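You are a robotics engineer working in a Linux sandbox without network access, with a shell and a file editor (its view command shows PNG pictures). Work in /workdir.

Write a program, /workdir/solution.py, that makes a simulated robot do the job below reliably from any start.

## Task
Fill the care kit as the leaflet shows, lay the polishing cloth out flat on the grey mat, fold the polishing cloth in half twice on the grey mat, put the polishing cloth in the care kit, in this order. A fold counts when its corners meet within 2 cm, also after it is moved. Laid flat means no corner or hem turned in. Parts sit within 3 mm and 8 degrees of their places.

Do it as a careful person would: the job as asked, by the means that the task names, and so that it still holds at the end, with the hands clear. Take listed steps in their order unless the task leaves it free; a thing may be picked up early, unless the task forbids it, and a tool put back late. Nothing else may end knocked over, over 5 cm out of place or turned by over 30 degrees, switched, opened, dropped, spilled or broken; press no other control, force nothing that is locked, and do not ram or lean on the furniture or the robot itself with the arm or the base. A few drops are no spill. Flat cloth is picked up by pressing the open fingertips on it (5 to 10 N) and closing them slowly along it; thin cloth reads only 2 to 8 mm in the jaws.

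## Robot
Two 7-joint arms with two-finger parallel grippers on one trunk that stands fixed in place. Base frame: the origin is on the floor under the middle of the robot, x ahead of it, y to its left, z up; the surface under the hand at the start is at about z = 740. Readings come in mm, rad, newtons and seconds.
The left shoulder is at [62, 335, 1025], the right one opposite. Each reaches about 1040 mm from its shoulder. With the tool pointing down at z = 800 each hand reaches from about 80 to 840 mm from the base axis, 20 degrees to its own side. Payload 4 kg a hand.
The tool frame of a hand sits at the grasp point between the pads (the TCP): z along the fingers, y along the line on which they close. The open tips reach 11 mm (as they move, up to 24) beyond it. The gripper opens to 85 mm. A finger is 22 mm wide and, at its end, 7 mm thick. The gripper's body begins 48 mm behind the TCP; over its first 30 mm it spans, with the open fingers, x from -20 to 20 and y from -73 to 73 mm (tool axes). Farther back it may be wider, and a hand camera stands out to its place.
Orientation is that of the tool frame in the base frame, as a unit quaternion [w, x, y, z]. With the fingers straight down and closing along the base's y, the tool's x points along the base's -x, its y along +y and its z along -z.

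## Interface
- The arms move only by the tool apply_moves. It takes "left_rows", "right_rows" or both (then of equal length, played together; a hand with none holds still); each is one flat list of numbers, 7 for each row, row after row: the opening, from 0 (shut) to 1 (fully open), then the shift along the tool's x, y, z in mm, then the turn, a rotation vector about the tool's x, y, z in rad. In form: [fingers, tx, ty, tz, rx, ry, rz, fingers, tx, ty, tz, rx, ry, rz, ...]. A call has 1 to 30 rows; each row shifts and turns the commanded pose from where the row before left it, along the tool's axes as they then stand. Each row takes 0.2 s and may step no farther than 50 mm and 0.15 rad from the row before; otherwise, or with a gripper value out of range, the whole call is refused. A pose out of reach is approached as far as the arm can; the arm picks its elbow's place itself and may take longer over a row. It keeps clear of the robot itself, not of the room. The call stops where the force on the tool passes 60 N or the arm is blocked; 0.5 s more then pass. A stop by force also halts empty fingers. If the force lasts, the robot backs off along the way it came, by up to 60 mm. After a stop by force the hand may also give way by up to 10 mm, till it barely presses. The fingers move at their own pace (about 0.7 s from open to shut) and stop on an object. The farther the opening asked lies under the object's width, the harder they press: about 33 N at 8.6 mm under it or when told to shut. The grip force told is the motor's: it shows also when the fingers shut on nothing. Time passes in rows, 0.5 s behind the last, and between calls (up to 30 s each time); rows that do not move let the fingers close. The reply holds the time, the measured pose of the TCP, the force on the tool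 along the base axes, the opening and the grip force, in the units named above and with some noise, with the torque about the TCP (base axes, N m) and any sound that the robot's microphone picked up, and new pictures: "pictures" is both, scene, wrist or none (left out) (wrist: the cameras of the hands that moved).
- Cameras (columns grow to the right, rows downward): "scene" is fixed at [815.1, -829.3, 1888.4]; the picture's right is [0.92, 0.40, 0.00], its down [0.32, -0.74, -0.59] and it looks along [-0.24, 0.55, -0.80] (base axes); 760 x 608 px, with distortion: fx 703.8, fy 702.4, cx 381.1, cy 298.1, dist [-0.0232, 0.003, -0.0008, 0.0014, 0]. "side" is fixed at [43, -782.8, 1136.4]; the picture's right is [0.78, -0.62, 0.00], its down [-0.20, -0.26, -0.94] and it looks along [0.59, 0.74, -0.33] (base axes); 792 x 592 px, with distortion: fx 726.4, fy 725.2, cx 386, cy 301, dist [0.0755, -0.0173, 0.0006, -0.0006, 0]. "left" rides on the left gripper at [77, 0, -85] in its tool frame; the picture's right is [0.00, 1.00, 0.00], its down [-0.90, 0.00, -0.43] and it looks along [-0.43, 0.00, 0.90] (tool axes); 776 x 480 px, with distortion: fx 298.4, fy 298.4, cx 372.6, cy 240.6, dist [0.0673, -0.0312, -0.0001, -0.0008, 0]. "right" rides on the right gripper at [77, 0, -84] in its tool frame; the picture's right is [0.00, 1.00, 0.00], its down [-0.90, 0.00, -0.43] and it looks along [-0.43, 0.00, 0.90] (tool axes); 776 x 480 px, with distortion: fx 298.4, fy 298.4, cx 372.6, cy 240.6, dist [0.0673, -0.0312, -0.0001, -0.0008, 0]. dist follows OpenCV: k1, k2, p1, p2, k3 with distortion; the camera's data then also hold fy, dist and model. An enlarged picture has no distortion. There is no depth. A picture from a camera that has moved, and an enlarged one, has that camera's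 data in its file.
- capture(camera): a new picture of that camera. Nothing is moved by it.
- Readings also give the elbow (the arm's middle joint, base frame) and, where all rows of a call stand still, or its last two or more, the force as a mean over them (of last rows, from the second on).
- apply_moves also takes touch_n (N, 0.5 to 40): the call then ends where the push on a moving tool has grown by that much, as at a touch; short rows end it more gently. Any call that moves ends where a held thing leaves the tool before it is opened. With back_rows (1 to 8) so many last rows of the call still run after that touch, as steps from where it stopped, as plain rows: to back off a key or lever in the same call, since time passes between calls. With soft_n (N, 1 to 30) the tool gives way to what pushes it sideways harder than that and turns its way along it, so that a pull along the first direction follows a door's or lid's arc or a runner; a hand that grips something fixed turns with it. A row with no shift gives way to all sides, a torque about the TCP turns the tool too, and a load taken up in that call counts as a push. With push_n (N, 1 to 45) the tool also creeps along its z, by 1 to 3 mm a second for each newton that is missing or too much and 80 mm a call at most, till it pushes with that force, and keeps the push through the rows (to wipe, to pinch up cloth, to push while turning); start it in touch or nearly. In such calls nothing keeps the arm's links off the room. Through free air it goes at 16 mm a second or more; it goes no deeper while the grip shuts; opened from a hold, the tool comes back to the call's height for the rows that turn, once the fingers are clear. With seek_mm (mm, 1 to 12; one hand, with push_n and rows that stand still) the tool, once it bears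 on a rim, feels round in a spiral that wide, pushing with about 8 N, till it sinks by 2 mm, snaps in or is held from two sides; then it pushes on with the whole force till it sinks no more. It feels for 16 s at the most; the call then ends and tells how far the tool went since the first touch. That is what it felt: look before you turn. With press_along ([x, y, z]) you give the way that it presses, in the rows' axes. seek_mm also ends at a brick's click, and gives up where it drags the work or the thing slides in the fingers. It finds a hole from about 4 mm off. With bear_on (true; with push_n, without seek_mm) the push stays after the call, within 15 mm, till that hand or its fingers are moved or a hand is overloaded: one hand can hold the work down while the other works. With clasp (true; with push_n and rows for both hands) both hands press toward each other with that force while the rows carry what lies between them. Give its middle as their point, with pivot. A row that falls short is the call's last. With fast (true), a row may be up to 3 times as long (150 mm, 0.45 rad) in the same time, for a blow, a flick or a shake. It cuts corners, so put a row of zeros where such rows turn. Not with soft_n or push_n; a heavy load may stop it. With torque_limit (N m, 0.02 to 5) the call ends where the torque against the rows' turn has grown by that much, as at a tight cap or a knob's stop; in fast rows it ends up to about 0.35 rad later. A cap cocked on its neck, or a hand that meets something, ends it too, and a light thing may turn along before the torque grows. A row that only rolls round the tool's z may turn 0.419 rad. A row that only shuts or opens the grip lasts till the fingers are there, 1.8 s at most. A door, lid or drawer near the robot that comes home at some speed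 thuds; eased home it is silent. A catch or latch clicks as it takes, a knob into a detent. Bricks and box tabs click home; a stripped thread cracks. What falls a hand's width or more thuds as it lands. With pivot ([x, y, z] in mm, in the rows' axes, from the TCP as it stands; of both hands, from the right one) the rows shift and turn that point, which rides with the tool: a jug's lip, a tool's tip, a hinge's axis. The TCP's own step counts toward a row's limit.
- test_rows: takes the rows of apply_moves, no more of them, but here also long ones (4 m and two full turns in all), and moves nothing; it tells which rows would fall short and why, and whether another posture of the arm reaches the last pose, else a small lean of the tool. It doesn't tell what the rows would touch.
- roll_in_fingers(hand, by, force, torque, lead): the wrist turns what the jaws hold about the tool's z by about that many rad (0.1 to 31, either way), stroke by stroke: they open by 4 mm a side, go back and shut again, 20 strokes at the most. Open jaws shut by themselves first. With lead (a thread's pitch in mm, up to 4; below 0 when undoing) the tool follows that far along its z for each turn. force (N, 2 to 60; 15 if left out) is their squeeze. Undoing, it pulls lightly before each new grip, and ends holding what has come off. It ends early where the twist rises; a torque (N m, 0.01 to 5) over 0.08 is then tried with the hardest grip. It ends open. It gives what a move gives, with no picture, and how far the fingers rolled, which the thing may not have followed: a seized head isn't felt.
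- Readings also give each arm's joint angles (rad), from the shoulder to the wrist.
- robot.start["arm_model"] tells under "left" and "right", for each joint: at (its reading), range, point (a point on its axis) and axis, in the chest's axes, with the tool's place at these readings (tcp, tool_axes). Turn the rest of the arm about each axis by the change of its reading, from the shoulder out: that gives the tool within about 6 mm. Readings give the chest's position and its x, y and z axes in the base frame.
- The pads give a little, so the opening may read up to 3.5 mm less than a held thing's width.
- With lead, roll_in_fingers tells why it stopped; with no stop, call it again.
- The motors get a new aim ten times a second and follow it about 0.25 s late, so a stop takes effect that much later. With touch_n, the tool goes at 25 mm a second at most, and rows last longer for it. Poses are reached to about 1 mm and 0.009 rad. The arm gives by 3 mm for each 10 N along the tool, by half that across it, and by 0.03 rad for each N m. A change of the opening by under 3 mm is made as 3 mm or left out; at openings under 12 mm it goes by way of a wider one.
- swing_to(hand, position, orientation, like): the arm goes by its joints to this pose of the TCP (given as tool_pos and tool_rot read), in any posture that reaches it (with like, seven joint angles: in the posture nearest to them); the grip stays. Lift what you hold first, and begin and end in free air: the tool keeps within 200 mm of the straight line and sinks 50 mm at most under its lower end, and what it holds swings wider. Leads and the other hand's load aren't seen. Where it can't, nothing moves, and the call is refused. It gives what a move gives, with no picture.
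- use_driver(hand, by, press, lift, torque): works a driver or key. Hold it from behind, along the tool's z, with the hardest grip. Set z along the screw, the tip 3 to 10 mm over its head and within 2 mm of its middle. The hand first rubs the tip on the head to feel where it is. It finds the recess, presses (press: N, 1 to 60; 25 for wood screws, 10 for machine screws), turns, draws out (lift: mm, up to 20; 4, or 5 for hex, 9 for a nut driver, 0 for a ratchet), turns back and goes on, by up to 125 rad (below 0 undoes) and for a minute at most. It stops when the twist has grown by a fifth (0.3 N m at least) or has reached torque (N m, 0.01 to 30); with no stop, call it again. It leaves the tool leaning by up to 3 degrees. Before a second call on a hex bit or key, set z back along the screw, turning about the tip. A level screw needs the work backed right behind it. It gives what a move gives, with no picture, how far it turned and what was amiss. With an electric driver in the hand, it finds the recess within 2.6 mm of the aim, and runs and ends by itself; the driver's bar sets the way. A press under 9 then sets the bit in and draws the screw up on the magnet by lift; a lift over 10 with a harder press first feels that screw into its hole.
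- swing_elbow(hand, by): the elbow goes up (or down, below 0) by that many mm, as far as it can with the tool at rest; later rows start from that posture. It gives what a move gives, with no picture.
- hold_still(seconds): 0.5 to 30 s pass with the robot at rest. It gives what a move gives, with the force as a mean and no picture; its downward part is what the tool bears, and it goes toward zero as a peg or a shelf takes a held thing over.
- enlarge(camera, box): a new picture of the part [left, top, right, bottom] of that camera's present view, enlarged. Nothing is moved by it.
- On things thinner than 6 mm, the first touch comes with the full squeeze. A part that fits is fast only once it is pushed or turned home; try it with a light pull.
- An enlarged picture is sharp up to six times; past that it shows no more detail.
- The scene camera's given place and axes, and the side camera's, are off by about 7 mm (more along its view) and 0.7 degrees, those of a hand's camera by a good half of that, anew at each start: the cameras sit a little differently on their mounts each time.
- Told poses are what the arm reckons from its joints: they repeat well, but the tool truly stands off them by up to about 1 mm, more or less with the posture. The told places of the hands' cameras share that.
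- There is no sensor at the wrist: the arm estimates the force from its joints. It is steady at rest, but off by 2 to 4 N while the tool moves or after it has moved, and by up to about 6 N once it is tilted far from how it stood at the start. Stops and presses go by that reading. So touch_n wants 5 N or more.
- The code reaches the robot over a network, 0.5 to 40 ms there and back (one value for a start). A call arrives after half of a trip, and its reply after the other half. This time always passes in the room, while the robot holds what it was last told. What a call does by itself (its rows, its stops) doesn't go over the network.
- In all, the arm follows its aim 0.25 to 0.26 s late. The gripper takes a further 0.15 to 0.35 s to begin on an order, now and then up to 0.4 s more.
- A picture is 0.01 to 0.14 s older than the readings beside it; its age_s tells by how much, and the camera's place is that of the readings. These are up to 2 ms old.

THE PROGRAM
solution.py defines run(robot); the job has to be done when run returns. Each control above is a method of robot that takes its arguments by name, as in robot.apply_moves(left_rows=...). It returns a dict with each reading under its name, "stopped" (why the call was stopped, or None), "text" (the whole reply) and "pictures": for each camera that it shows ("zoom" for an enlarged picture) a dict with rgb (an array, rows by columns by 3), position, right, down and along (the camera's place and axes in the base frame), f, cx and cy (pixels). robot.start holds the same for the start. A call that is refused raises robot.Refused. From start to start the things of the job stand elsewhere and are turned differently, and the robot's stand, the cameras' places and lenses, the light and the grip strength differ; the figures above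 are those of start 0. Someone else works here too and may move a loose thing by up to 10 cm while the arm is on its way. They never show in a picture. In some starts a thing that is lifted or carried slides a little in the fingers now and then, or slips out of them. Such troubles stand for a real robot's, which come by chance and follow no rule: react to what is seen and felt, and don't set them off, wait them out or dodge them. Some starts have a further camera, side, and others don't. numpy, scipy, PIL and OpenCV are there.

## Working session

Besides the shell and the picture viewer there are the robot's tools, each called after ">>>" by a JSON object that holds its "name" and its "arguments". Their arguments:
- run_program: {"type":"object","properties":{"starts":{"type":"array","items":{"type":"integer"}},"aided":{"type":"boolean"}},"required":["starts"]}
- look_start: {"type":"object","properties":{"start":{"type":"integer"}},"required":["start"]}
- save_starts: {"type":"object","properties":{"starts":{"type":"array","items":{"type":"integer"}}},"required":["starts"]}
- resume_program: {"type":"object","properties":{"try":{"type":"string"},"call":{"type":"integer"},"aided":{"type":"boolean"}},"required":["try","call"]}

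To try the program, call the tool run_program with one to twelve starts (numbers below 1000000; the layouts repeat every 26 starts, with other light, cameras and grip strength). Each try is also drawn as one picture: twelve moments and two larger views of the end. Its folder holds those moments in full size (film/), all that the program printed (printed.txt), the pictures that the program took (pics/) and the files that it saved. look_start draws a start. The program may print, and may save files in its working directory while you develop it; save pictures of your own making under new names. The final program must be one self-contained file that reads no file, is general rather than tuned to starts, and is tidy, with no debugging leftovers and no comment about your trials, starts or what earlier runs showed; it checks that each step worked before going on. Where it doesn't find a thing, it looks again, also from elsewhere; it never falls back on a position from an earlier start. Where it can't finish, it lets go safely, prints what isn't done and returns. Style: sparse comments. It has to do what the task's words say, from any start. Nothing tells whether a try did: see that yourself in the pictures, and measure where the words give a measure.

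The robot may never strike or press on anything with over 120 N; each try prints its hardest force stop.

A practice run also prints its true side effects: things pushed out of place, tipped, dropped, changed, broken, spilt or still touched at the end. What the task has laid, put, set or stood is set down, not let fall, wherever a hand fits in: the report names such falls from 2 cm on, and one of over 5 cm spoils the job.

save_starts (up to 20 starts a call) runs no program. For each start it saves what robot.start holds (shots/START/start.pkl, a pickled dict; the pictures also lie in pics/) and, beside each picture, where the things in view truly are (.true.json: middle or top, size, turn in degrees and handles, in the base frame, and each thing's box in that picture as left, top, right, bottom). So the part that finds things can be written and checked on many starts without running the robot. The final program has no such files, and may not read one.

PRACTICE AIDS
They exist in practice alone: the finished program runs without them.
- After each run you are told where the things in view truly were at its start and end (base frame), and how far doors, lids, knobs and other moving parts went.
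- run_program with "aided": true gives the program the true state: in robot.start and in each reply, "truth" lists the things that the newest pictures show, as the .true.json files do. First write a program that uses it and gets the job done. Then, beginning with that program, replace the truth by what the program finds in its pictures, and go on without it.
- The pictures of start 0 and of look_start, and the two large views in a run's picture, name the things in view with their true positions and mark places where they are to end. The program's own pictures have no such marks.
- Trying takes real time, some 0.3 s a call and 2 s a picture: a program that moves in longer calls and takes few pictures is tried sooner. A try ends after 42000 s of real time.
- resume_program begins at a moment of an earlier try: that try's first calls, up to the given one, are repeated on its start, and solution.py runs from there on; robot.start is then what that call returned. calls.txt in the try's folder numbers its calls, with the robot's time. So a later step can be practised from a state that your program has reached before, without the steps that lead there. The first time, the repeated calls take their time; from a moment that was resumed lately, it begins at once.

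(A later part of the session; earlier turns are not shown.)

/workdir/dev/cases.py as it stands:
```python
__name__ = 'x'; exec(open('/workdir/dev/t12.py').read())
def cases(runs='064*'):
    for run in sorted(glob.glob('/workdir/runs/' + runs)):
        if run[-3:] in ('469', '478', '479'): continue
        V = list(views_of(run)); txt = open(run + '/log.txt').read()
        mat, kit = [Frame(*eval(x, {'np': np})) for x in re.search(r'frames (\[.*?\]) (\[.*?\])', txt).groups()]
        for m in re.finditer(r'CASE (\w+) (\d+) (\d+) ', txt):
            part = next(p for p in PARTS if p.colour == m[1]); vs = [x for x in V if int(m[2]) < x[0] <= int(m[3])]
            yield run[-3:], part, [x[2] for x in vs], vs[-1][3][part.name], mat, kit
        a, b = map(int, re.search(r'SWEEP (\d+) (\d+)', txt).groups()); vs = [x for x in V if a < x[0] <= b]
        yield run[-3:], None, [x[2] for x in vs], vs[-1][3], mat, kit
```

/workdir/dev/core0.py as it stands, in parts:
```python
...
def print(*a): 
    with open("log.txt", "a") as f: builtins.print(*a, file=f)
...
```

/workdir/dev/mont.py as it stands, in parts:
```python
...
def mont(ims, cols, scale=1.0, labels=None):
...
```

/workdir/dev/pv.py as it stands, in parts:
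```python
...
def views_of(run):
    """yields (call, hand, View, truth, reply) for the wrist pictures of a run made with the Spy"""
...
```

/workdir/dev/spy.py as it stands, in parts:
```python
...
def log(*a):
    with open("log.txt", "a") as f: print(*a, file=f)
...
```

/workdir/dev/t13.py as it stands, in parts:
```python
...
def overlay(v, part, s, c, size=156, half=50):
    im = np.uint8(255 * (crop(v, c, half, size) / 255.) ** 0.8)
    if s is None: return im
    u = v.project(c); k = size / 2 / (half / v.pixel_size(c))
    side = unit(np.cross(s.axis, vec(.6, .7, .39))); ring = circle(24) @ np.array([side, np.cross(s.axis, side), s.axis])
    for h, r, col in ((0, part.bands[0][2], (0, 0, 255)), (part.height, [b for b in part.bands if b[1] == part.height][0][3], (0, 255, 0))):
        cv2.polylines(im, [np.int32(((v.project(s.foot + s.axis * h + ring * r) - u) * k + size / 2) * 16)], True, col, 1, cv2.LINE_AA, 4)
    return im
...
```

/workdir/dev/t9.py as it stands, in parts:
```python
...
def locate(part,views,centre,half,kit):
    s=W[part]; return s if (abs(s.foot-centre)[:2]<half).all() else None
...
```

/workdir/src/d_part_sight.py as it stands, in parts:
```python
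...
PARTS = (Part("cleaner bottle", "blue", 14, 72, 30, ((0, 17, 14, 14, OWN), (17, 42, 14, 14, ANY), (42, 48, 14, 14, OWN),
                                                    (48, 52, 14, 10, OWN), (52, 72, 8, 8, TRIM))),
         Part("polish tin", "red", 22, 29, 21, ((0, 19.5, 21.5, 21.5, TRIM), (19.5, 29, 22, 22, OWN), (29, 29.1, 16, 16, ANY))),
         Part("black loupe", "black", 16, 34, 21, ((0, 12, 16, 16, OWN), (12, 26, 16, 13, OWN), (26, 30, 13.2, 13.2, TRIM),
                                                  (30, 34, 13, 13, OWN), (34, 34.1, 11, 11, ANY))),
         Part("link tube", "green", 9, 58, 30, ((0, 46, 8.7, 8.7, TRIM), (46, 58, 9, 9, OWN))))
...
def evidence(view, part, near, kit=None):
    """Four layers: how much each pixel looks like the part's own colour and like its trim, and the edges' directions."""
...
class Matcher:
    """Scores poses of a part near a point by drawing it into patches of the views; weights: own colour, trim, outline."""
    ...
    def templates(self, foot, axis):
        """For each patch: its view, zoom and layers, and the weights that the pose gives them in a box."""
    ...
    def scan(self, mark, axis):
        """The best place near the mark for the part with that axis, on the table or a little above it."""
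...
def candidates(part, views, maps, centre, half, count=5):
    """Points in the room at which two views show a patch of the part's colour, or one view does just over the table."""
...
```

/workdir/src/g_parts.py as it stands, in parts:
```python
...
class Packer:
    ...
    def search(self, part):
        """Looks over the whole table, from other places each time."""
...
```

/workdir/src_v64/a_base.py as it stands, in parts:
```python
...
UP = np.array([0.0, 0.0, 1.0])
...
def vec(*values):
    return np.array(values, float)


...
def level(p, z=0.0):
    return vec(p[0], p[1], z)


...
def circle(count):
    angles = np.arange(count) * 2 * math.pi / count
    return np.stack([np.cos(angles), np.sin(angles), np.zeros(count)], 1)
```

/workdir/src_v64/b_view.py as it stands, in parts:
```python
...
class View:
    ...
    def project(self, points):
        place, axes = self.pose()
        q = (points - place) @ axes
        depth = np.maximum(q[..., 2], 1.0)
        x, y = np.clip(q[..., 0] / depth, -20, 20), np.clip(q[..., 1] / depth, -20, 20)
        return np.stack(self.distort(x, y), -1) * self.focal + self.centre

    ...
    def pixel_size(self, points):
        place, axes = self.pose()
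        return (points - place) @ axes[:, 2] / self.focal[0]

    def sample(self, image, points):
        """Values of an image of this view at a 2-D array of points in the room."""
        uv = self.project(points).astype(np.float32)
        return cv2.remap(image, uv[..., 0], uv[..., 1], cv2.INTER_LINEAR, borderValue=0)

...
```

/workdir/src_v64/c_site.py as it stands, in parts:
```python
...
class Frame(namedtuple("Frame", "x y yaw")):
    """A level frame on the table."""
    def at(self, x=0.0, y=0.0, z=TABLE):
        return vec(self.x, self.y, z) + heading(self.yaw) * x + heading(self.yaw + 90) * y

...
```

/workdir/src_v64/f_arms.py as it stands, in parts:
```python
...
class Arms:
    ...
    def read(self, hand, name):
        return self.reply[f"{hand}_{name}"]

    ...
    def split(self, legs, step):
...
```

>>> {"name": "run_program", "arguments": {"starts": [480,481,482,483,484,485,486,487,488,489,494,495], "aided": true}}

```text
start 480: the program ran to its end; ended at 349 s after 120 calls; force stops 0; side effects: none; picture: runs/065_start480/film.png
truly, at the start (base frame, mm): link tube middle [784.0, 376.0, 769.0], turned -15.0 degrees; cleaner bottle middle [491.0, 241.0, 776.0], turned -51.0 degrees; polish tin middle [543.0, 407.0, 754.0], turned -132.0 degrees; black loupe middle [687.0, 317.0, 757.0], turned -39.0 degrees; polishing cloth middle [673.0, 11.0, 748.0], its own corners [[553.0, -10.0, 741.0], [530.0, -98.0, 746.0], [792.0, -41.0, 741.0], [720.0, 190.0, 742.0]], 44% lying open; grey mat top [665.0, -10.0, 740.0], turned -90.0 degrees; care kit top [607.0, -332.0, 745.0], turned -90.0 degrees; care kit middle [645.0, -332.0, 753.0], turned -90.0 degrees
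truly, at the end (base frame, mm): link tube middle [758.0, -417.0, 774.0], turned -45.0 degrees; cleaner bottle middle [757.0, -251.0, 781.0], turned -27.0 degrees; polish tin middle [757.0, -306.0, 759.0], turned -115.0 degrees; black loupe middle [757.0, -367.0, 762.0], turned -22.0 degrees; polishing cloth middle [673.0, 11.0, 747.0], its own corners [[552.0, -11.0, 741.0], [531.0, -94.0, 741.0], [793.0, -41.0, 741.0], [721.0, 189.0, 742.0]], 44% lying open; grey mat top [665.0, -10.0, 740.0], turned -90.0 degrees; care kit top [607.0, -332.0, 745.0], turned -90.0 degrees; care kit middle [645.0, -332.0, 753.0], turned -90.0 degrees; steel clamp nut middle [528.0, -694.0, 755.0], turned -90.0 degrees; clamp board middle [562.0, -716.0, 753.0], turned -90.0 degrees

start 481: the program ran to its end; ended at 657 s after 140 calls; force stops 0; side effects: none; picture: runs/065_start481/film.png
truly, at the start (base frame, mm): link tube middle [520.0, 302.0, 769.0], turned 43.0 degrees; cleaner bottle middle [560.0, 407.0, 776.0], turned -90.0 degrees; polish tin middle [687.0, 252.0, 754.0], turned 149.0 degrees; black loupe middle [614.0, 398.0, 757.0], turned -154.0 degrees; polishing cloth middle [648.0, -68.0, 748.0], its own corners [[528.0, -92.0, 741.0], [509.0, -178.0, 741.0], [769.0, -109.0, 741.0], [693.0, 112.0, 741.0]], 43% lying open; grey mat top [615.0, -60.0, 740.0], turned -90.0 degrees; care kit top [557.0, -382.0, 745.0], turned -90.0 degrees; care kit middle [595.0, -382.0, 753.0], turned -90.0 degrees; care kit leaflet middle [895.0, -210.0, 873.0], turned -96.0 degrees
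truly, at the end (base frame, mm): link tube middle [520.0, 302.0, 769.0], turned 43.0 degrees; cleaner bottle middle [707.0, -300.0, 781.0], turned -135.0 degrees; polish tin middle [707.0, -357.0, 759.0], turned -173.0 degrees; black loupe middle [591.0, -156.0, 762.0], turned 179.0 degrees; polishing cloth middle [649.0, -70.0, 747.0], its own corners [[528.0, -93.0, 741.0], [514.0, -183.0, 741.0], [770.0, -109.0, 741.0], [694.0, 111.0, 741.0]], 44% lying open; grey mat top [615.0, -60.0, 740.0], turned -90.0 degrees; care kit top [557.0, -382.0, 745.0], turned -90.0 degrees; care kit middle [595.0, -382.0, 753.0], turned -90.0 degrees; care kit leaflet middle [895.0, -210.0, 873.0], turned -96.0 degrees

start 482: the program ran to its end; ended at 391 s after 134 calls; force stops 0; side effects: none; picture: runs/065_start482/film.png
truly, at the start (base frame, mm): link tube middle [388.0, 343.0, 769.0], turned 60.0 degrees; cleaner bottle middle [617.0, 380.0, 776.0], turned 22.0 degrees; polish tin middle [444.0, 495.0, 754.0], turned 142.0 degrees; black loupe middle [621.0, 303.0, 757.0], turned -77.0 degrees; polishing cloth middle [592.0, 107.0, 748.0], its own corners [[471.0, 107.0, 741.0], [433.0, 33.0, 742.0], [697.0, 27.0, 742.0], [673.0, 272.0, 743.0]], 44% lying open; grey mat top [565.0, 90.0, 740.0], turned -90.0 degrees; care kit top [507.0, -232.0, 745.0], turned -90.0 degrees; care kit middle [545.0, -232.0, 753.0], turned -90.0 degrees; care kit leaflet middle [842.0, -79.0, 873.0], turned -93.0 degrees
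truly, at the end (base frame, mm): link tube middle [657.0, -316.0, 774.0], turned 160.0 degrees; cleaner bottle middle [656.0, -149.0, 781.0], turned 34.0 degrees; polish tin middle [656.0, -205.0, 759.0], turned 175.0 degrees; black loupe middle [656.0, -267.0, 762.0], turned -13.0 degrees; polishing cloth middle [589.0, 106.0, 747.0], its own corners [[471.0, 107.0, 741.0], [434.0, 38.0, 741.0], [698.0, 27.0, 742.0], [670.0, 268.0, 742.0]], 42% lying open; grey mat top [565.0, 90.0, 740.0], turned -90.0 degrees; care kit top [507.0, -232.0, 745.0], turned -90.0 degrees; care kit middle [545.0, -232.0, 753.0], turned -90.0 degrees; care kit leaflet middle [842.0, -79.0, 873.0], turned -93.0 degrees; steel clamp nut middle [428.0, -594.0, 755.0], turned -90.0 degrees; tool rest middle [495.0, -616.0, 765.0], turned -90.0 degrees; brass bearing cap middle [568.0, -620.0, 752.0], turned -90.0 degrees; clamp board middle [462.0, -616.0, 753.0], turned -90.0 degrees

start 483: the program ran to its end; ended at 346 s after 121 calls; force stops 0; side effects: none; picture: runs/065_start483/film.png
truly, at the start (base frame, mm): link tube middle [622.0, 295.0, 769.0], turned -102.0 degrees; cleaner bottle middle [617.0, 244.0, 776.0], turned 176.0 degrees; polish tin middle [752.0, 318.0, 754.0], turned -35.0 degrees; black loupe middle [493.0, 286.0, 757.0], turned -165.0 degrees; polishing cloth middle [561.0, 19.0, 748.0], its own corners [[441.0, 35.0, 741.0], [395.0, -40.0, 742.0], [659.0, -67.0, 741.0], [658.0, 176.0, 742.0]], 45% lying open; grey mat top [565.0, -10.0, 740.0], turned -90.0 degrees; care kit top [507.0, -332.0, 745.0], turned -90.0 degrees; care kit middle [545.0, -332.0, 753.0], turned -90.0 degrees
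truly, at the end (base frame, mm): link tube middle [656.0, -416.0, 774.0], turned -139.0 degrees; cleaner bottle middle [658.0, -250.0, 781.0], turned -161.0 degrees; polish tin middle [657.0, -306.0, 759.0], turned -95.0 degrees; black loupe middle [657.0, -365.0, 762.0], turned -177.0 degrees; polishing cloth middle [558.0, 27.0, 749.0], its own corners [[441.0, 35.0, 741.0], [403.0, -50.0, 741.0], [663.0, -4.0, 741.0], [659.0, 174.0, 742.0]], 36% lying open; grey mat top [565.0, -10.0, 740.0], turned -90.0 degrees; care kit top [507.0, -332.0, 745.0], turned -90.0 degrees; care kit middle [545.0, -332.0, 753.0], turned -90.0 degrees; brass bearing cap middle [568.0, -720.0, 752.0], turned -90.0 degrees; clamp board middle [462.0, -716.0, 753.0], turned -90.0 degrees

start 484: the program ran to its end; ended at 425 s after 136 calls; force stops 0; side effects: none; picture: runs/065_start484/film.png
truly, at the start (base frame, mm): link tube middle [608.0, 262.0, 769.0], turned 83.0 degrees; cleaner bottle middle [705.0, 413.0, 776.0], turned 171.0 degrees; polish tin middle [504.0, 251.0, 754.0], turned 30.0 degrees; black loupe middle [573.0, 346.0, 757.0], turned 3.0 degrees; polishing cloth middle [562.0, -26.0, 748.0], its own corners [[443.0, 3.0, 741.0], [388.0, -70.0, 747.0], [653.0, -121.0, 741.0], [676.0, 119.0, 742.0]], 44% lying open; grey mat top [565.0, -10.0, 740.0], turned -90.0 degrees; care kit top [507.0, -332.0, 745.0], turned -90.0 degrees; care kit middle [545.0, -332.0, 753.0], turned -90.0 degrees; care kit leaflet middle [845.0, -88.0, 873.0], turned -94.0 degrees
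truly, at the end (base frame, mm): link tube middle [656.0, -417.0, 774.0], turned -162.0 degrees; cleaner bottle middle [657.0, -250.0, 781.0], turned 129.0 degrees; polish tin middle [656.0, -308.0, 759.0], turned 39.0 degrees; black loupe middle [657.0, -367.0, 762.0], turned 42.0 degrees; polishing cloth middle [562.0, -26.0, 748.0], its own corners [[443.0, 3.0, 741.0], [388.0, -70.0, 747.0], [653.0, -121.0, 741.0], [676.0, 119.0, 742.0]], 44% lying open; grey mat top [565.0, -10.0, 740.0], turned -90.0 degrees; care kit top [507.0, -332.0, 745.0], turned -90.0 degrees; care kit middle [545.0, -332.0, 753.0], turned -90.0 degrees; care kit leaflet middle [848.0, -77.0, 873.0], turned -94.0 degrees; steel clamp nut middle [428.0, -694.0, 755.0], turned -90.0 degrees; tool rest middle [495.0, -716.0, 765.0], turned -90.0 degrees; brass bearing cap middle [568.0, -720.0, 752.0], turned -90.0 degrees; clamp board middle [462.0, -716.0, 753.0], turned -90.0 degrees

start 485: the program ran to its end; ended at 365 s after 118 calls; force stops 0; side effects: none; picture: runs/065_start485/film.png
truly, at the start (base frame, mm): link tube middle [686.0, 222.0, 769.0], turned 158.0 degrees; cleaner bottle middle [581.0, 389.0, 776.0], turned -152.0 degrees; polish tin middle [730.0, 382.0, 754.0], turned 118.0 degrees; black loupe middle [576.0, 207.0, 757.0], turned 110.0 degrees; polishing cloth middle [648.0, 27.0, 748.0], its own corners [[529.0, 46.0, 741.0], [479.0, -32.0, 745.0], [747.0, -57.0, 741.0], [745.0, 183.0, 742.0]], 44% lying open; grey mat top [615.0, -10.0, 740.0], turned -90.0 degrees; care kit top [557.0, -332.0, 745.0], turned -90.0 degrees; care kit middle [595.0, -332.0, 753.0], turned -90.0 degrees
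truly, at the end (base frame, mm): link tube middle [707.0, -417.0, 774.0], turned -173.0 degrees; cleaner bottle middle [707.0, -251.0, 781.0], turned -97.0 degrees; polish tin middle [707.0, -306.0, 759.0], turned 135.0 degrees; black loupe middle [707.0, -366.0, 762.0], turned 122.0 degrees; polishing cloth middle [647.0, 26.0, 746.0], its own corners [[528.0, 46.0, 741.0], [481.0, -30.0, 741.0], [747.0, -56.0, 741.0], [745.0, 181.0, 742.0]], 44% lying open; grey mat top [615.0, -10.0, 740.0], turned -90.0 degrees; care kit top [557.0, -332.0, 745.0], turned -90.0 degrees; care kit middle [595.0, -332.0, 753.0], turned -90.0 degrees; steel clamp nut middle [478.0, -694.0, 755.0], turned -90.0 degrees; tool rest middle [545.0, -716.0, 765.0], turned -90.0 degrees; clamp board middle [512.0, -716.0, 753.0], turned -90.0 degrees

start 486: the program ran to its end; ended at 430 s after 146 calls; force stops 0; side effects: none; picture: runs/065_start486/film.png
truly, at the start (base frame, mm): link tube middle [707.0, 453.0, 769.0], turned -48.0 degrees; cleaner bottle middle [446.0, 264.0, 776.0], turned -22.0 degrees; polish tin middle [632.0, 316.0, 754.0], turned 116.0 degrees; black loupe middle [545.0, 402.0, 757.0], turned 175.0 degrees; polishing cloth middle [618.0, 57.0, 748.0], its own corners [[504.0, 99.0, 741.0], [440.0, 34.0, 750.0], [698.0, -47.0, 741.0], [751.0, 188.0, 742.0]], 44% lying open; grey mat top [615.0, 40.0, 740.0], turned -90.0 degrees; care kit top [557.0, -282.0, 745.0], turned -90.0 degrees; care kit middle [595.0, -282.0, 753.0], turned -90.0 degrees
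truly, at the end (base frame, mm): link tube middle [707.0, -367.0, 774.0], turned 100.0 degrees; cleaner bottle middle [707.0, -200.0, 781.0], turned 12.0 degrees; polish tin middle [703.0, -256.0, 767.0], turned 129.0 degrees; black loupe middle [707.0, -317.0, 762.0], turned 101.0 degrees; polishing cloth middle [618.0, 57.0, 747.0], its own corners [[504.0, 99.0, 741.0], [442.0, 37.0, 744.0], [698.0, -47.0, 741.0], [751.0, 187.0, 742.0]], 44% lying open; grey mat top [615.0, 40.0, 740.0], turned -90.0 degrees; care kit top [557.0, -282.0, 745.0], turned -90.0 degrees; care kit middle [595.0, -282.0, 753.0], turned -90.0 degrees; steel clamp nut middle [478.0, -644.0, 755.0], turned -90.0 degrees; tool rest middle [545.0, -666.0, 765.0], turned -90.0 degrees; care kit leaflet middle [951.0, -49.0, 873.0], turned -87.0 degrees; brass bearing cap middle [618.0, -670.0, 752.0], turned -90.0 degrees; clamp board middle [512.0, -666.0, 753.0], turned -90.0 degrees

start 487: the program ran to its end; ended at 344 s after 121 calls; force stops 0; side effects: none; picture: runs/065_start487/film.png
truly, at the start (base frame, mm): link tube middle [679.0, 487.0, 769.0], turned -84.0 degrees; cleaner bottle middle [479.0, 480.0, 776.0], turned 174.0 degrees; polish tin middle [703.0, 408.0, 754.0], turned 132.0 degrees; black loupe middle [498.0, 306.0, 757.0], turned 138.0 degrees; polishing cloth middle [687.0, 155.0, 747.0], its own corners [[565.0, 168.0, 741.0], [521.0, 91.0, 744.0], [788.0, 74.0, 741.0], [782.0, 315.0, 742.0]], 44% lying open; grey mat top [665.0, 90.0, 740.0], turned -90.0 degrees; care kit top [607.0, -232.0, 745.0], turned -90.0 degrees
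truly, at the end (base frame, mm): link tube middle [757.0, -316.0, 774.0], turned -55.0 degrees; cleaner bottle middle [757.0, -150.0, 781.0], turned 130.0 degrees; polish tin middle [757.0, -207.0, 759.0], turned 142.0 degrees; black loupe middle [757.0, -267.0, 762.0], turned 143.0 degrees; polishing cloth middle [687.0, 155.0, 747.0], its own corners [[565.0, 168.0, 741.0], [521.0, 91.0, 743.0], [788.0, 74.0, 741.0], [782.0, 315.0, 742.0]], 44% lying open; grey mat top [665.0, 90.0, 740.0], turned -90.0 degrees; care kit top [607.0, -232.0, 745.0], turned -90.0 degrees; care kit middle [645.0, -232.0, 753.0], turned -90.0 degrees; care kit leaflet middle [953.0, 16.0, 873.0], turned -93.0 degrees; steel clamp nut middle [528.0, -594.0, 755.0], turned -90.0 degrees; tool rest middle [595.0, -616.0, 765.0], turned -90.0 degrees; brass bearing cap middle [668.0, -620.0, 752.0], turned -90.0 degrees; clamp board middle [562.0, -616.0, 753.0], turned -90.0 degrees

start 488: the program ran to its end; ended at 425 s after 147 calls; force stops 0; side effects: none; picture: runs/065_start488/film.png
truly, at the start (base frame, mm): link tube middle [552.0, 446.0, 769.0], turned 169.0 degrees; cleaner bottle middle [521.0, 393.0, 776.0], turned 66.0 degrees; polish tin middle [713.0, 370.0, 754.0], turned -47.0 degrees; black loupe middle [636.0, 355.0, 757.0], turned -145.0 degrees; polishing cloth middle [709.0, 83.0, 748.0], its own corners [[591.0, 114.0, 741.0], [535.0, 42.0, 747.0], [798.0, -13.0, 741.0], [826.0, 227.0, 742.0]], 44% lying open; grey mat top [665.0, -10.0, 740.0], turned -90.0 degrees; care kit top [607.0, -332.0, 745.0], turned -90.0 degrees; care kit middle [645.0, -332.0, 753.0], turned -90.0 degrees
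truly, at the end (base frame, mm): link tube middle [758.0, -416.0, 774.0], turned 140.0 degrees; cleaner bottle middle [757.0, -251.0, 781.0], turned 55.0 degrees; polish tin middle [758.0, -306.0, 759.0], turned -16.0 degrees; black loupe middle [758.0, -366.0, 762.0], turned -106.0 degrees; polishing cloth middle [709.0, 83.0, 748.0], its own corners [[591.0, 114.0, 741.0], [535.0, 42.0, 747.0], [798.0, -13.0, 741.0], [826.0, 227.0, 742.0]], 44% lying open; grey mat top [665.0, -10.0, 740.0], turned -90.0 degrees; care kit top [607.0, -332.0, 745.0], turned -90.0 degrees; care kit middle [645.0, -332.0, 753.0], turned -90.0 degrees; care kit leaflet middle [994.0, -162.0, 873.0], turned -92.0 degrees; steel clamp nut middle [528.0, -694.0, 755.0], turned -90.0 degrees; tool rest middle [595.0, -716.0, 765.0], turned -90.0 degrees; brass bearing cap middle [668.0, -720.0, 752.0], turned -90.0 degrees; clamp board middle [562.0, -716.0, 753.0], turned -90.0 degrees

start 489: the program ran to its end; ended at 383 s after 130 calls; force stops 0; side effects: none; picture: runs/065_start489/film.png
truly, at the start (base frame, mm): link tube middle [628.0, 377.0, 769.0], turned 177.0 degrees; cleaner bottle middle [556.0, 235.0, 776.0], turned -39.0 degrees; polish tin middle [767.0, 262.0, 754.0], turned 4.0 degrees; black loupe middle [863.0, 220.0, 757.0], turned -161.0 degrees; polishing cloth middle [588.0, 41.0, 748.0], its own corners [[472.0, 80.0, 741.0], [412.0, 13.0, 743.0], [671.0, -58.0, 741.0], [716.0, 177.0, 742.0]], 44% lying open; grey mat top [615.0, -10.0, 740.0], turned -90.0 degrees; care kit top [557.0, -332.0, 745.0], turned -90.0 degrees; care kit middle [595.0, -332.0, 753.0], turned -90.0 degrees
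truly, at the end (base frame, mm): link tube middle [706.0, -417.0, 774.0], turned -101.0 degrees; cleaner bottle middle [706.0, -250.0, 781.0], turned 5.0 degrees; polish tin middle [706.0, -306.0, 759.0], turned 7.0 degrees; black loupe middle [707.0, -366.0, 762.0], turned 179.0 degrees; polishing cloth middle [588.0, 41.0, 748.0], its own corners [[472.0, 80.0, 741.0], [412.0, 13.0, 743.0], [671.0, -58.0, 741.0], [716.0, 177.0, 742.0]], 44% lying open; grey mat top [615.0, -10.0, 740.0], turned -90.0 degrees; care kit top [556.0, -332.0, 745.0], turned -90.0 degrees; care kit middle [594.0, -332.0, 753.0], turned -90.0 degrees; care kit leaflet middle [886.0, -103.0, 873.0], turned -88.0 degrees; steel clamp nut middle [478.0, -694.0, 755.0], turned -90.0 degrees; tool rest middle [545.0, -716.0, 765.0], turned -90.0 degrees; brass bearing cap middle [618.0, -720.0, 752.0], turned -90.0 degrees; clamp board middle [512.0, -716.0, 753.0], turned -90.0 degrees

start 494: the program ran to its end; ended at 367 s after 125 calls; force stops 0; side effects: none; picture: runs/065_start494/film.png
truly, at the start (base frame, mm): link tube middle [605.0, 358.0, 769.0], turned -48.0 degrees; cleaner bottle middle [671.0, 206.0, 776.0], turned 177.0 degrees; polish tin middle [589.0, 259.0, 754.0], turned 154.0 degrees; black loupe middle [766.0, 289.0, 757.0], turned -10.0 degrees; polishing cloth middle [627.0, -71.0, 748.0], its own corners [[506.0, -50.0, 741.0], [457.0, -130.0, 749.0], [724.0, -157.0, 741.0], [728.0, 84.0, 742.0]], 44% lying open; grey mat top [615.0, -60.0, 740.0], turned -90.0 degrees; care kit top [557.0, -382.0, 745.0], turned -90.0 degrees; care kit middle [595.0, -382.0, 753.0], turned -90.0 degrees; care kit leaflet middle [884.0, -69.0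, 873.0], turned -89.0 degrees
truly, at the end (base frame, mm): link tube middle [708.0, -466.0, 774.0], turned -12.0 degrees; cleaner bottle middle [707.0, -300.0, 781.0], turned -141.0 degrees; polish tin middle [707.0, -356.0, 759.0], turned 157.0 degrees; black loupe middle [707.0, -416.0, 762.0], turned -23.0 degrees; polishing cloth middle [627.0, -72.0, 747.0], its own corners [[506.0, -50.0, 741.0], [460.0, -125.0, 741.0], [727.0, -156.0, 741.0], [728.0, 84.0, 742.0]], 45% lying open; grey mat top [615.0, -60.0, 740.0], turned -90.0 degrees; care kit top [557.0, -382.0, 745.0], turned -90.0 degrees; care kit middle [595.0, -382.0, 753.0], turned -90.0 degrees; steel clamp nut middle [478.0, -744.0, 755.0], turned -90.0 degrees; care kit leaflet middle [884.0, -69.0, 873.0], turned -89.0 degrees; tool rest middle [545.0, -766.0, 765.0], turned -90.0 degrees; brass bearing cap middle [618.0, -770.0, 752.0], turned -90.0 degrees; clamp board middle [512.0, -766.0, 753.0], turned -90.0 degrees

start 495: the program ran to its end; ended at 443 s after 147 calls; force stops 0; side effects: none; picture: runs/065_start495/film.png
truly, at the start (base frame, mm): link tube middle [662.0, 289.0, 769.0], turned 45.0 degrees; cleaner bottle middle [741.0, 307.0, 776.0], turned 0.0 degrees; polish tin middle [769.0, 427.0, 754.0], turned 79.0 degrees; black loupe middle [667.0, 229.0, 757.0], turned 131.0 degrees; polishing cloth middle [711.0, -27.0, 748.0], its own corners [[600.0, 24.0, 741.0], [531.0, -37.0, 748.0], [783.0, -134.0, 741.0], [853.0, 94.0, 741.0]], 44% lying open; grey mat top [715.0, -10.0, 740.0], turned -90.0 degrees; care kit top [657.0, -332.0, 745.0], turned -90.0 degrees; care kit middle [695.0, -332.0, 753.0], turned -90.0 degrees
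truly, at the end (base frame, mm): link tube middle [807.0, -415.0, 774.0], turned 110.0 degrees; cleaner bottle middle [807.0, -249.0, 781.0], turned 38.0 degrees; polish tin middle [807.0, -306.0, 759.0], turned 63.0 degrees; black loupe middle [806.0, -366.0, 762.0], turned -68.0 degrees; polishing cloth middle [710.0, -28.0, 746.0], its own corners [[600.0, 24.0, 741.0], [535.0, -40.0, 741.0], [783.0, -134.0, 741.0], [853.0, 93.0, 741.0]], 44% lying open; grey mat top [715.0, -10.0, 740.0], turned -90.0 degrees; care kit top [657.0, -332.0, 745.0], turned -90.0 degrees; care kit middle [695.0, -332.0, 753.0], turned -90.0 degrees; care kit leaflet middle [1020.0, -83.0, 873.0], turned -90.0 degrees; steel clamp nut middle [578.0, -694.0, 755.0], turned -90.0 degrees; tool rest middle [645.0, -716.0, 765.0], turned -90.0 degrees; brass bearing cap middle [718.0, -720.0, 752.0], turned -90.0 degrees; clamp board middle [612.0, -716.0, 753.0], turned -90.0 degrees
```

```bash
cd /workdir; grep -v "survey\|force on the tool changed" runs/065_start481/log.txt | cut -c1-200 | sed -n '18,75p'; echo ======; grep -v "survey" runs/065_start486/log.txt | cut -c1-220 | grep -n "" | sed -n '14,62p'
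```

```text
  [41] saw red at [688, 253, 740] err=[0.9 0.7 0.5] tilt=0/0 s=0.77
[41] t=150.2 shift red l az=-7 lean=20 room=99
   took l=44.1/34 r=84.9/0 (array([687., 253., 755.]), 0)
  [49] saw red at [542, 171, 740] err=[1.5 0.4 0.5] tilt=0/0 s=0.77
[49] t=171.2 insert red r az=47 lean=25 room=88
   took l=85.2/0 r=44.1/34 (array([541., 171., 755.]), 0)
[51] FORCED DROP red [567, -11, 822] (array([578.,  49., 754.]), 0)
  [54] saw red at [578, 49, 740] err=[0.4 0.4 0.5] tilt=0/0 s=0.74
  [56] saw red at [579, 49, 740] err=[1.  0.3 0.5] tilt=0/0 s=0.74
[56] t=192.3 insert red r az=37 lean=25 room=99
   took l=85.2/0 r=44.1/34 (array([578.,  49., 755.]), 0)
    inhand [ 0.2 -0.3 -0. ] depth 15.2
   seated blue True [0.3 0.9 2.5] 0.63 true [-0.   0.6  0. ] 0
   seated red True [ 0.7 -0.2  0.9] 0.72 true [-0.1 -0.6 -0.5] 0
[65] t=213.2 search black
  [68] saw black at [614, 400, 740] err=[0.3 1.6 0. ] tilt=0/0 s=0.70
  [71] saw black at [615, 399, 740] err=[0.5 0.7 0. ] tilt=0/0 s=0.70
[71] t=243.4 shift black l az=7 lean=20 room=81
   took l=26.7/22 r=85.2/0 (array([614., 400., 757.]), 0)
  [79] saw black at [542, 172, 740] err=[0.8 0.1 0.5] tilt=0/0 s=0.67
[79] t=267.7 insert black r az=47 lean=25 room=92
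   took l=85.2/0 r=27.6/27 (array([541., 172., 757.]), 0)
[81] FORCED DROP black [597, -217, 823] (array([ 591., -156.,  762.]), 16)
  [86] saw black seen=False true=(array([ 591., -156.,  762.]), 16)
[86] t=292.1 search black
  [92] saw black at [591, -156, 746] err=[-0.2  0.1  1.1] tilt=0/16 s=0.37
  [96] saw black seen=False true=(array([ 591., -156.,  762.]), 16)
[96] t=375.5 search black
  [102] saw black at [591, -156, 746] err=[-0.2  0.2  0.9] tilt=0/16 s=0.37
  [107] saw black seen=False true=(array([ 591., -156.,  762.]), 16)
[107] t=450.2 search black
  [113] saw black at [591, -156, 746] err=[-0.2  0.   1.1] tilt=0/16 s=0.37
  [118] saw black seen=False true=(array([ 591., -156.,  762.]), 16)
[118] t=516.5 search black
  [124] saw black at [591, -156, 747] err=[-0.2  0.2  1.5] tilt=0/16 s=0.38
  [129] saw black seen=False true=(array([ 591., -156.,  762.]), 16)
[129] t=575.9 search black
  [135] saw black at [591, -156, 746] err=[-0.2  0.4  1.5] tilt=0/16 s=0.38
  [139] saw black seen=False true=(array([ 591., -156.,  762.]), 16)
TROUBLE Trouble('too many attempts have failed')
[139] t=649.5 trouble | l p=[450.6, 569.9, 989.9] F=[-0.3, -3.1, -3.2] w=85.2 gf=0.0 | r p=[451.4, -208.8, 863.9] F=[0.3, 0.4, 1.9] w=85.2 gf=0.1
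======
14:   took l=43.5/18 r=85.3/0 (array([632., 315., 755.]), 0)
15:    <35> stopped in row 4 (left hand): the force on the tool changed by as much as was asked; the commanded pose now lies on the row's line, as far along as the tool got
16:  [39] saw red at [540, 269, 740] err=[-0.  -0.3  0.5] tilt=0/0 s=0.75
17:[39] t=120.6 insert red r az=52 lean=25 room=89
18:   took l=85.3/0 r=43.5/17 (array([539., 271., 755.]), 0)
19:[41] FORCED DROP red [630, -263, 822] (array([ 628., -239.,  759.]), 0)
20:   seated blue True [-0.   0.3  3.1] 0.6 true [1.1 0.1 0. ] 0
21:   seated red False [ 2.5  2.5 -5. ] -0.0 true [-77.9  16.9  -0.5] 0
22:  [47] saw red at [627, -239, 745] err=[-0.8  0.3  0.7] tilt=0/0 s=0.75
23:  [49] saw red at [627, -239, 747] err=[-1.2  0.5  2.4] tilt=0/0 s=0.76
24:[49] t=146.9 insert red r az=10 lean=25 room=31
25:   took l=85.3/0 r=44.1/18 (array([ 628., -238.,  759.]), 0)
26:    <53> stopped in row 4 (right hand): the held thing left the tool; the commanded pose is now the measured one
27:   MISHAP Slipped('the right hand lost its hold')
28:   seated blue True [-0.1  0.3  3.1] 0.61 true [0.8 0.2 0. ] 0
29:   seated red True [-0.5  0.8  4.2] 0.51 true [-3.2  1.   7.5] 24
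30:  [60] saw black at [545, 401, 740] err=[-0.4 -0.9  0. ] tilt=0/0 s=0.70
31:[60] t=170.3 shift black l az=8 lean=20 room=99
32:   took l=27.3/17 r=85.3/0 (array([545., 402., 757.]), 0)
33:    <64> stopped in row 4 (left hand): the force on the tool changed by as much as was asked; the commanded pose now lies on the row's line, as far along as the tool got
34:  [68] saw black at [541, 270, 740] err=[0.1 0.1 0. ] tilt=0/0 s=0.68
35:[68] t=191.3 insert black r az=52 lean=25 room=99
36:  [73] saw black at [567, 320, 740] err=[-0.8 -0.4  0. ] tilt=0/0 s=0.76
37:  [76] saw black at [568, 319, 740] err=[-0.2 -0.7  0. ] tilt=0/0 s=0.67
38:[76] t=208.4 insert black r az=52 lean=25 room=99
39:   took l=84.7/0 r=26.7/17 (array([568., 320., 757.]), 0)
40:    <78> stopped in row 5 (right hand): the held thing left the tool; the commanded pose is now the measured one
41:[79] FORCED DROP black [596, -6, 823] (array([525., 353., 755.]), 98)
42:  [84] saw black seen=False true=(array([525., 353., 755.]), 98)
43:[84] t=230.0 search black
44:  [87] saw black at [538, 341, 759] err=[ 0.1 -1.5  2.6] tilt=96/98 s=0.71
45:  [90] saw black at [536, 343, 756] err=[-2.7  0.1  1. ] tilt=90/98 s=0.68
46:[90] t=262.1 shift black l az=-37 lean=55 room=99
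47:   took l=28.4/17 r=85.3/0 (array([524., 351., 755.]), 98)
48:    <94> stopped in row 4 (left hand): the force on the tool changed by as much as was asked; the commanded pose now lies on the row's line, as far along as the tool got
49:  [99] saw black at [540, 269, 740] err=[ 0.4 -0.6  0. ] tilt=0/0 s=0.66
50:[99] t=288.9 insert black r az=52 lean=25 room=99
51:   took l=85.3/0 r=26.1/19 (array([540., 270., 757.]), 0)
52:    inhand [ 0.5 -0.7  0. ] depth 13.4
53:   seated blue True [-0.1  0.1  3.4] 0.62 true [ 1. -0.  0.] 0
54:   seated red True [-0.6  0.4  5.7] 0.5 true [-2.9  0.8  7.5] 24
55:   seated black True [ 0.2 -0.7  0.7] 0.2 true [ 1.1 -1.5  0. ] 0
56:  [113] saw green at [706, 451, 740] err=[-1.  -1.6  0. ] tilt=0/0 s=0.67
57:[113] t=321.9 shift green l az=10 lean=20 room=99
58:   took l=17.7/18 r=85.3/0 (array([707., 451., 769.]), 1)
59:    <117> stopped in row 4 (left hand): the force on the tool changed by as much as was asked; the commanded pose now lies on the row's line, as far along as the tool got
60:  [121] saw green at [540, 269, 740] err=[-0.8 -1.1  0. ] tilt=0/0 s=0.69
61:[121] t=342.1 insert green r az=52 lean=25 room=99
62:   took l=85.3/0 r=18.0/18 (array([540., 270., 769.]), 0)
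```

```bash
cd /workdir && for r in runs/065*; do echo "$r $(grep -c 'MISHAP' $r/log.txt) mishaps, $(grep -c '] t=.* search' $r/log.txt) searches; shifts: $(grep -o 'shift .*' $r/log.txt | grep -v 'lean=20' | sed 's/shift //' | tr '\n' ';')"; done; grep -h "inhand" runs/065*/log.txt | awk '{print $NF}' | sort -n | tr '\n' ' '
```

```text
runs/065_start480 0 mishaps, 0 searches; shifts: green l az=-95 lean=55 room=99;
runs/065_start481 0 mishaps, 7 searches; shifts: 
runs/065_start482 0 mishaps, 0 searches; shifts: red r az=73 lean=55 room=52;black r az=124 lean=55 room=85;
runs/065_start483 0 mishaps, 0 searches; shifts: blue l az=-39 lean=25 room=99;blue r az=101 lean=55 room=52;
runs/065_start484 0 mishaps, 0 searches; shifts: blue r az=108 lean=55 room=38;green r az=24 lean=25 room=49;green r az=48 lean=55 room=99;
runs/065_start485 0 mishaps, 1 searches; shifts: blue r az=96 lean=55 room=14;
runs/065_start486 1 mishaps, 1 searches; shifts: black l az=-37 lean=55 room=99;green r az=-24 lean=55 room=99;
runs/065_start487 0 mishaps, 1 searches; shifts: 
runs/065_start488 0 mishaps, 0 searches; shifts: blue l az=7 lean=32 room=22;red r az=93 lean=55 room=27;green l az=-103 lean=55 room=99;
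runs/065_start489 0 mishaps, 0 searches; shifts: black l az=-8 lean=32 room=99;green r az=40 lean=10 room=5;green r az=51 lean=55 room=99;
runs/065_start494 0 mishaps, 1 searches; shifts: 
runs/065_start495 0 mishaps, 0 searches; shifts: blue r az=87 lean=55 room=36;black r az=-68 lean=25 room=58;black l az=-103 lean=55 room=55;green r az=56 lean=55 room=99;
1.8 8.8 9.7 12.4 12.5 13.3 13.4 13.8 13.9 13.9 14.0 14.1 14.1 14.2 14.2 14.2 14.3 14.6 14.8 14.8 15.0 15.0 15.0 15.0 15.1 15.1 15.1 15.2 15.2 15.3 15.3 15.3 15.4 15.4 15.4 15.4 15.6 15.7 15.8 16.0 16.1 16.1 16.3 16.7 16.9 
```

```bash
cd /workdir && for s in 481 485 487 494; do grep "survey black\|survey.*False" runs/065_start$s/log.txt; grep -B3 -m1 "] t=.* search" runs/065_start$s/log.txt | cut -c1-150; done; cat > dev/t16.py <<'E'
exec(open('/workdir/dev/t13.py').read().split('if sys.argv[0]')[0])
ims, lab = [], []
def show(p, vs, c, kit, tag):
    for v in vs:
        if v.pixel_size(c) > 0 and v.sample(v.clear, c[None, None])[0, 0] > .99:
            ims.append(overlay(v, p, None, c)); m = evidence(v, p, c, kit); rgb = v.rgb
            v.rgb = 255 * np.dstack([np.hypot(m[..., 2], m[..., 3]) * .5, m[..., 1], m[..., 0]]); ims.append(overlay(v, p, None, c)); v.rgb = rgb; lab.extend([tag, ''])
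for run, a, b, p in (('481', 84, 86, 2), ('481', 1, 7, 2), ('486', 55, 57, 1)):
    V = [x for x in views_of('/workdir/runs/065_start' + run) if a <= x[0] <= b]
    show(PARTS[p], [x[2] for x in V], vec(*V[0][3][PARTS[p].name]['centre']), None, f'{run}/{a}')
cv2.imwrite('/workdir/view/z.png', mont(ims, 8, 1.0, lab))
E
python dev/t16.py
```

```text
  survey blue seen=False true=(array([560., 407., 776.]), 0)
  survey black seen=False true=(array([614., 398., 757.]), 0)
  survey red at [688, 253, 740] err=[0.9 1.4 0.5] tilt=0/0 s=0.80
  survey black seen=False true=(array([614., 398., 757.]), 0)
  survey green at [521, 304, 740] err=[0.9 1.8 0. ] tilt=0/0 s=0.70
[5] t=28.1 search blue
  survey black at [578, 208, 740] err=[1.9 1.4 0. ] tilt=0/0 s=0.46
    <60> stopped in row 7 (right hand): the held thing left the tool; the commanded pose is now the measured one
[61] FORCED DROP red [614, -256, 822] (array([498., 216., 754.]), 0)
  [65] saw red seen=False true=(array([498., 216., 754.]), 0)
[65] t=207.1 search red
  survey black at [499, 306, 740] err=[1.3 0.  0. ] tilt=0/0 s=0.54
  survey green seen=False true=(array([679., 487., 769.]), 0)
   seated blue True [0.6 1.1 1. ] 0.63 true [0.7 0.5 0. ] 0
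   seated red True [ 0.5 -0.7 -1. ] 0.73 true [ 0.9 -0.7 -0.5] 0
   seated black True [-0.1 -0.7  1.1] 0.19 true [ 1.1 -1.   0. ] 0
[88] t=254.1 search green
  survey black at [767, 288, 740] err=[ 0.6 -0.8  0. ] tilt=0/0 s=0.74
  survey green seen=False true=(array([605., 358., 769.]), 0)
   seated blue True [0.1 1.1 1. ] 0.63 true [0.3 1.2 0. ] 0
   seated red True [-0.4 -0.   1.4] 0.72 true [ 0.5  1.  -0.5] 0
   seated black True [0.1 0.3 1.8] 0.2 true [0.6 0.7 0. ] 0
[90] t=270.2 search green
```

View /workdir/view/z.png

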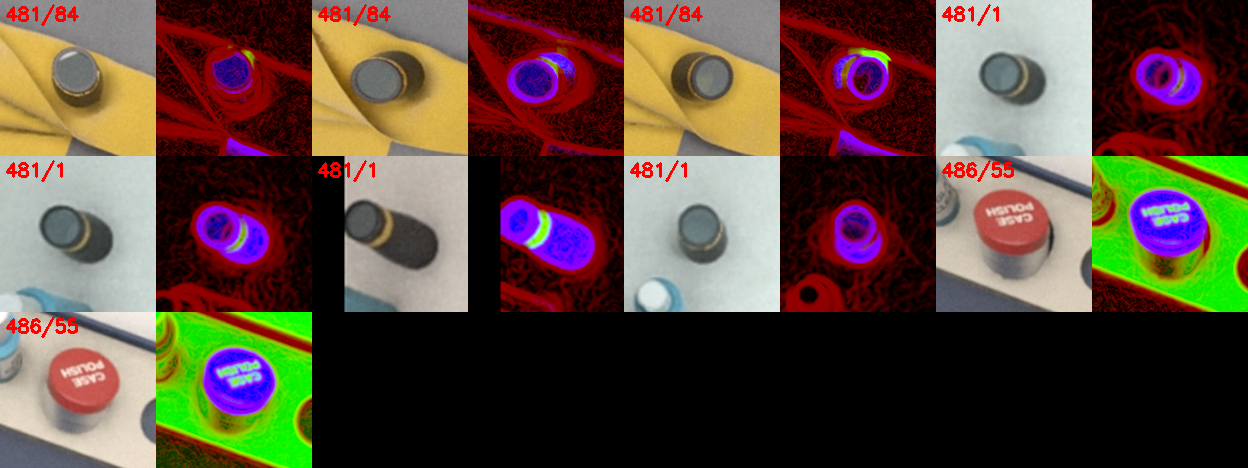

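```bash
cd /workdir && cat > dev/t18.py <<'E'
exec(open('/workdir/dev/t13.py').read().split('if sys.argv[0]')[0])
np.set_printoptions(precision=1, suppress=True)
for run, k in (('481', 0), ('481', 2), ('487', 3), ('494', 3)):
    R = '/workdir/runs/065_start' + run; V = list(views_of(R))[:6]; p = PARTS[k]; vs = [x[2] for x in V]
    m = eval(re.search(r"cal \[.*?\] (\[.*?\])", open(R + '/log.txt').read())[1]); mat = Frame(m[0], m[1], 0); c = vec(*V[0][3][p.name]['centre'])
    maps = [evidence(v, p, mat.at(50, 370, 760)) for v in vs]; C = candidates(p, vs, maps, mat.at(50, 370), (290, 220))
    print(run, p.colour, c, [list(np.int32(x)) for x in C] and np.int32(C).tolist())
    for mark in C[:2] + [c]:
        M = Matcher(p, vs, maps, mark, (0.55, .1, .35)); g = M.scan(mark, UP)
        print('   ', len(M.patches), g.foot, round(g.score, 2), 'per view', [round(float(np.vdot(l[b], w)), 2) for _, _, l, b, w in M.templates(level(c, 740), UP)], [round(float(z), 2) for _, z, *_ in M.patches])
E
python dev/t18.py
```

```text
481 blue [560. 407. 776.] [[564, 411, 750], [624, 408, 750], [522, 306, 790], [375, 174, 750]]
    2 [562. 409. 740.] 0.65 per view [0.51, 0.54] [2.06, 2.09]
    2 [614. 400. 740.] 0.24 per view [0.51, 0.54] [2.19, 2.1]
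    2 [562. 409. 740.] 0.66 per view [0.51, 0.54] [1.94, 1.96]
481 black [614. 398. 757.] [[615, 402, 750], [381, 144, 750], [375, 330, 750], [930, 273, 750], [393, 219, 770]]
    2 [615. 400. 740.] 0.72 per view [0.68, 0.66] [2.17, 2.1]
    3 [375. 154. 740.] 0.11 per view [-0.01, 0.0, 0.0] [1.34, 1.69, 2.03]
    2 [614. 400. 740.] 0.73 per view [0.68, 0.66] [2.14, 2.06]
487 green [679. 487. 769.] [[680, 489, 790], [740, 570, 750]]
    3 [680. 487. 740.] 0.6 per view [0.56, 0.63, 0.61] [2.2, 1.66, 1.91]
    3 [720. 544. 740.] 0.03 per view [0.57, 0.17, 0.56] [2.5, 1.96, 2.11]
    3 [679. 487. 740.] 0.61 per view [0.57, 0.64, 0.62] [2.29, 1.75, 2.01]
494 green [605. 358. 769.] [[618, 372, 750], [867, 132, 750]]
    2 [604. 356. 740.] 0.63 per view [0.65, 0.63] [2.01, 2.1]
    4 [859. 142. 740.] 0.11 per view [-0.0, -0.0, 0.0, -0.05] [2.52, 2.11, 2.16, 1.59]
    2 [605. 358. 740.] 0.63 per view [0.64, 0.63] [1.91, 2.0]
```

```bash
cd /workdir && cat >> dev/t18.py <<'E'
    M = Matcher(p, vs, maps, C[0], (0.55, .1, .35))
    print('   locate', locate(p, vs, mat.at(50, 370), (290, 220), Frame(m[0] + 92, m[1] - 322, 0)), [round(float(M.scan(C[0], a).score), 2) for a in (UP, -UP, *circle(18))])
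    print('   ', [(x[0], x[1]) for x in V], [round(float(v.pixel_size(c)), 2) for v in vs], [np.int32(v.project(c)).tolist() for v in vs])
E
python dev/t18.py | grep -A1 locate; grep -n "^cal\|<" runs/065_start481/log.txt | head -3; ls runs/065_start481/pics | head -20
```

```text
   locate Sighting(foot=array([561.2, 409.6, 740. ]), axis=array([0., 0., 1.]), score=np.float64(0.6868771910667419)) [0.65, 0.26, 0.19, 0.27, 0.31, 0.25, 0.28, 0.25, 0.25, 0.23, 0.19, 0.15, 0.16, 0.16, 0.14, 0.17, 0.13, 0.15, 0.18, 0.16]
    [(0, 'right'), (0, 'left'), (3, 'right'), (3, 'left'), (4, 'right'), (4, 'left')] [1.12, 1.36, 1.35, 1.37, 0.77, 1.03] [[839, 220], [456, 244], [-91, 243], [243, 244], [-73, 1100], [257, -33]]
--
   locate Sighting(foot=array([614.3, 399.9, 740. ]), axis=array([0., 0., 1.]), score=np.float64(0.6573647260665894)) [0.72, 0.57, 0.44, 0.5, 0.47, 0.44, 0.4, 0.4, 0.39, 0.39, 0.42, 0.41, 0.43, 0.44, 0.41, 0.4, 0.42, 0.39, 0.37, 0.39]
    [(0, 'right'), (0, 'left'), (3, 'right'), (3, 'left'), (4, 'right'), (4, 'left')] [1.26, 1.49, 1.43, 1.44, 0.84, 1.09] [[800, 253], [442, 271], [-73, 206], [256, 207], [-88, 996], [313, -35]]
--
   locate Sighting(foot=array([679. , 486.8, 741.5]), axis=array([0., 0., 1.]), score=np.float64(0.6164171646479311)) [0.6, 0.2, 0.14, 0.12, 0.15, 0.19, 0.14, 0.17, 0.16, 0.17, 0.18, 0.16, 0.17, 0.17, 0.19, 0.2, 0.18, 0.18, 0.17, 0.15]
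    [(0, 'right'), (0, 'left'), (3, 'right'), (3, 'left'), (4, 'right'), (4, 'left')] [1.6, 1.23, 1.42, 1.41, 0.81, 1.05] [[703, 365], [347, 280], [-115, 165], [186, 156], [-66, 965], [343, -20]]
--
   locate Sighting(foot=array([605. , 357.1, 740. ]), axis=array([0., 0., 1.]), score=np.float64(0.6555253267288208)) [0.63, 0.2, 0.3, 0.29, 0.28, 0.26, 0.24, 0.24, 0.27, 0.3, 0.31, 0.32, 0.34, 0.36, 0.34, 0.33, 0.33, 0.32, 0.3, 0.32]
    [(0, 'right'), (0, 'left'), (3, 'right'), (3, 'left'), (4, 'right'), (4, 'left')] [1.11, 1.33, 1.37, 1.4, 0.77, 1.05] [[823, 255], [497, 243], [-58, 212], [277, 213], [-72, 1042], [317, -18]]
1:cal [615, -59, 0] [615.0, -60.0, 740.0] {'left': array([ 1.5,  2.4, -3.6,  1.5, -1.1,  0.5]), 'right': array([ 9.2, -4.6, -2.8, -0.3,  0.5, -2.1])}
11:    <15> stopped in row 4 (left hand): the force on the tool changed by as much as was asked; the commanded pose now lies on the row's line, as far along as the tool got
26:    <45> stopped in row 4 (left hand): the force on the tool changed by as much as was asked; the commanded pose now lies on the row's line, as far along as the tool got
000_left.json
000_left.png
000_right.json
000_right.png
000_scene.json
000_scene.png
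000_side.json
000_side.png
005_left.json
005_left.png
005_right.json
005_right.png
006_left.json
006_left.png
006_right.json
006_right.png
008_left.json
008_left.png
008_right.json
008_right.png
```

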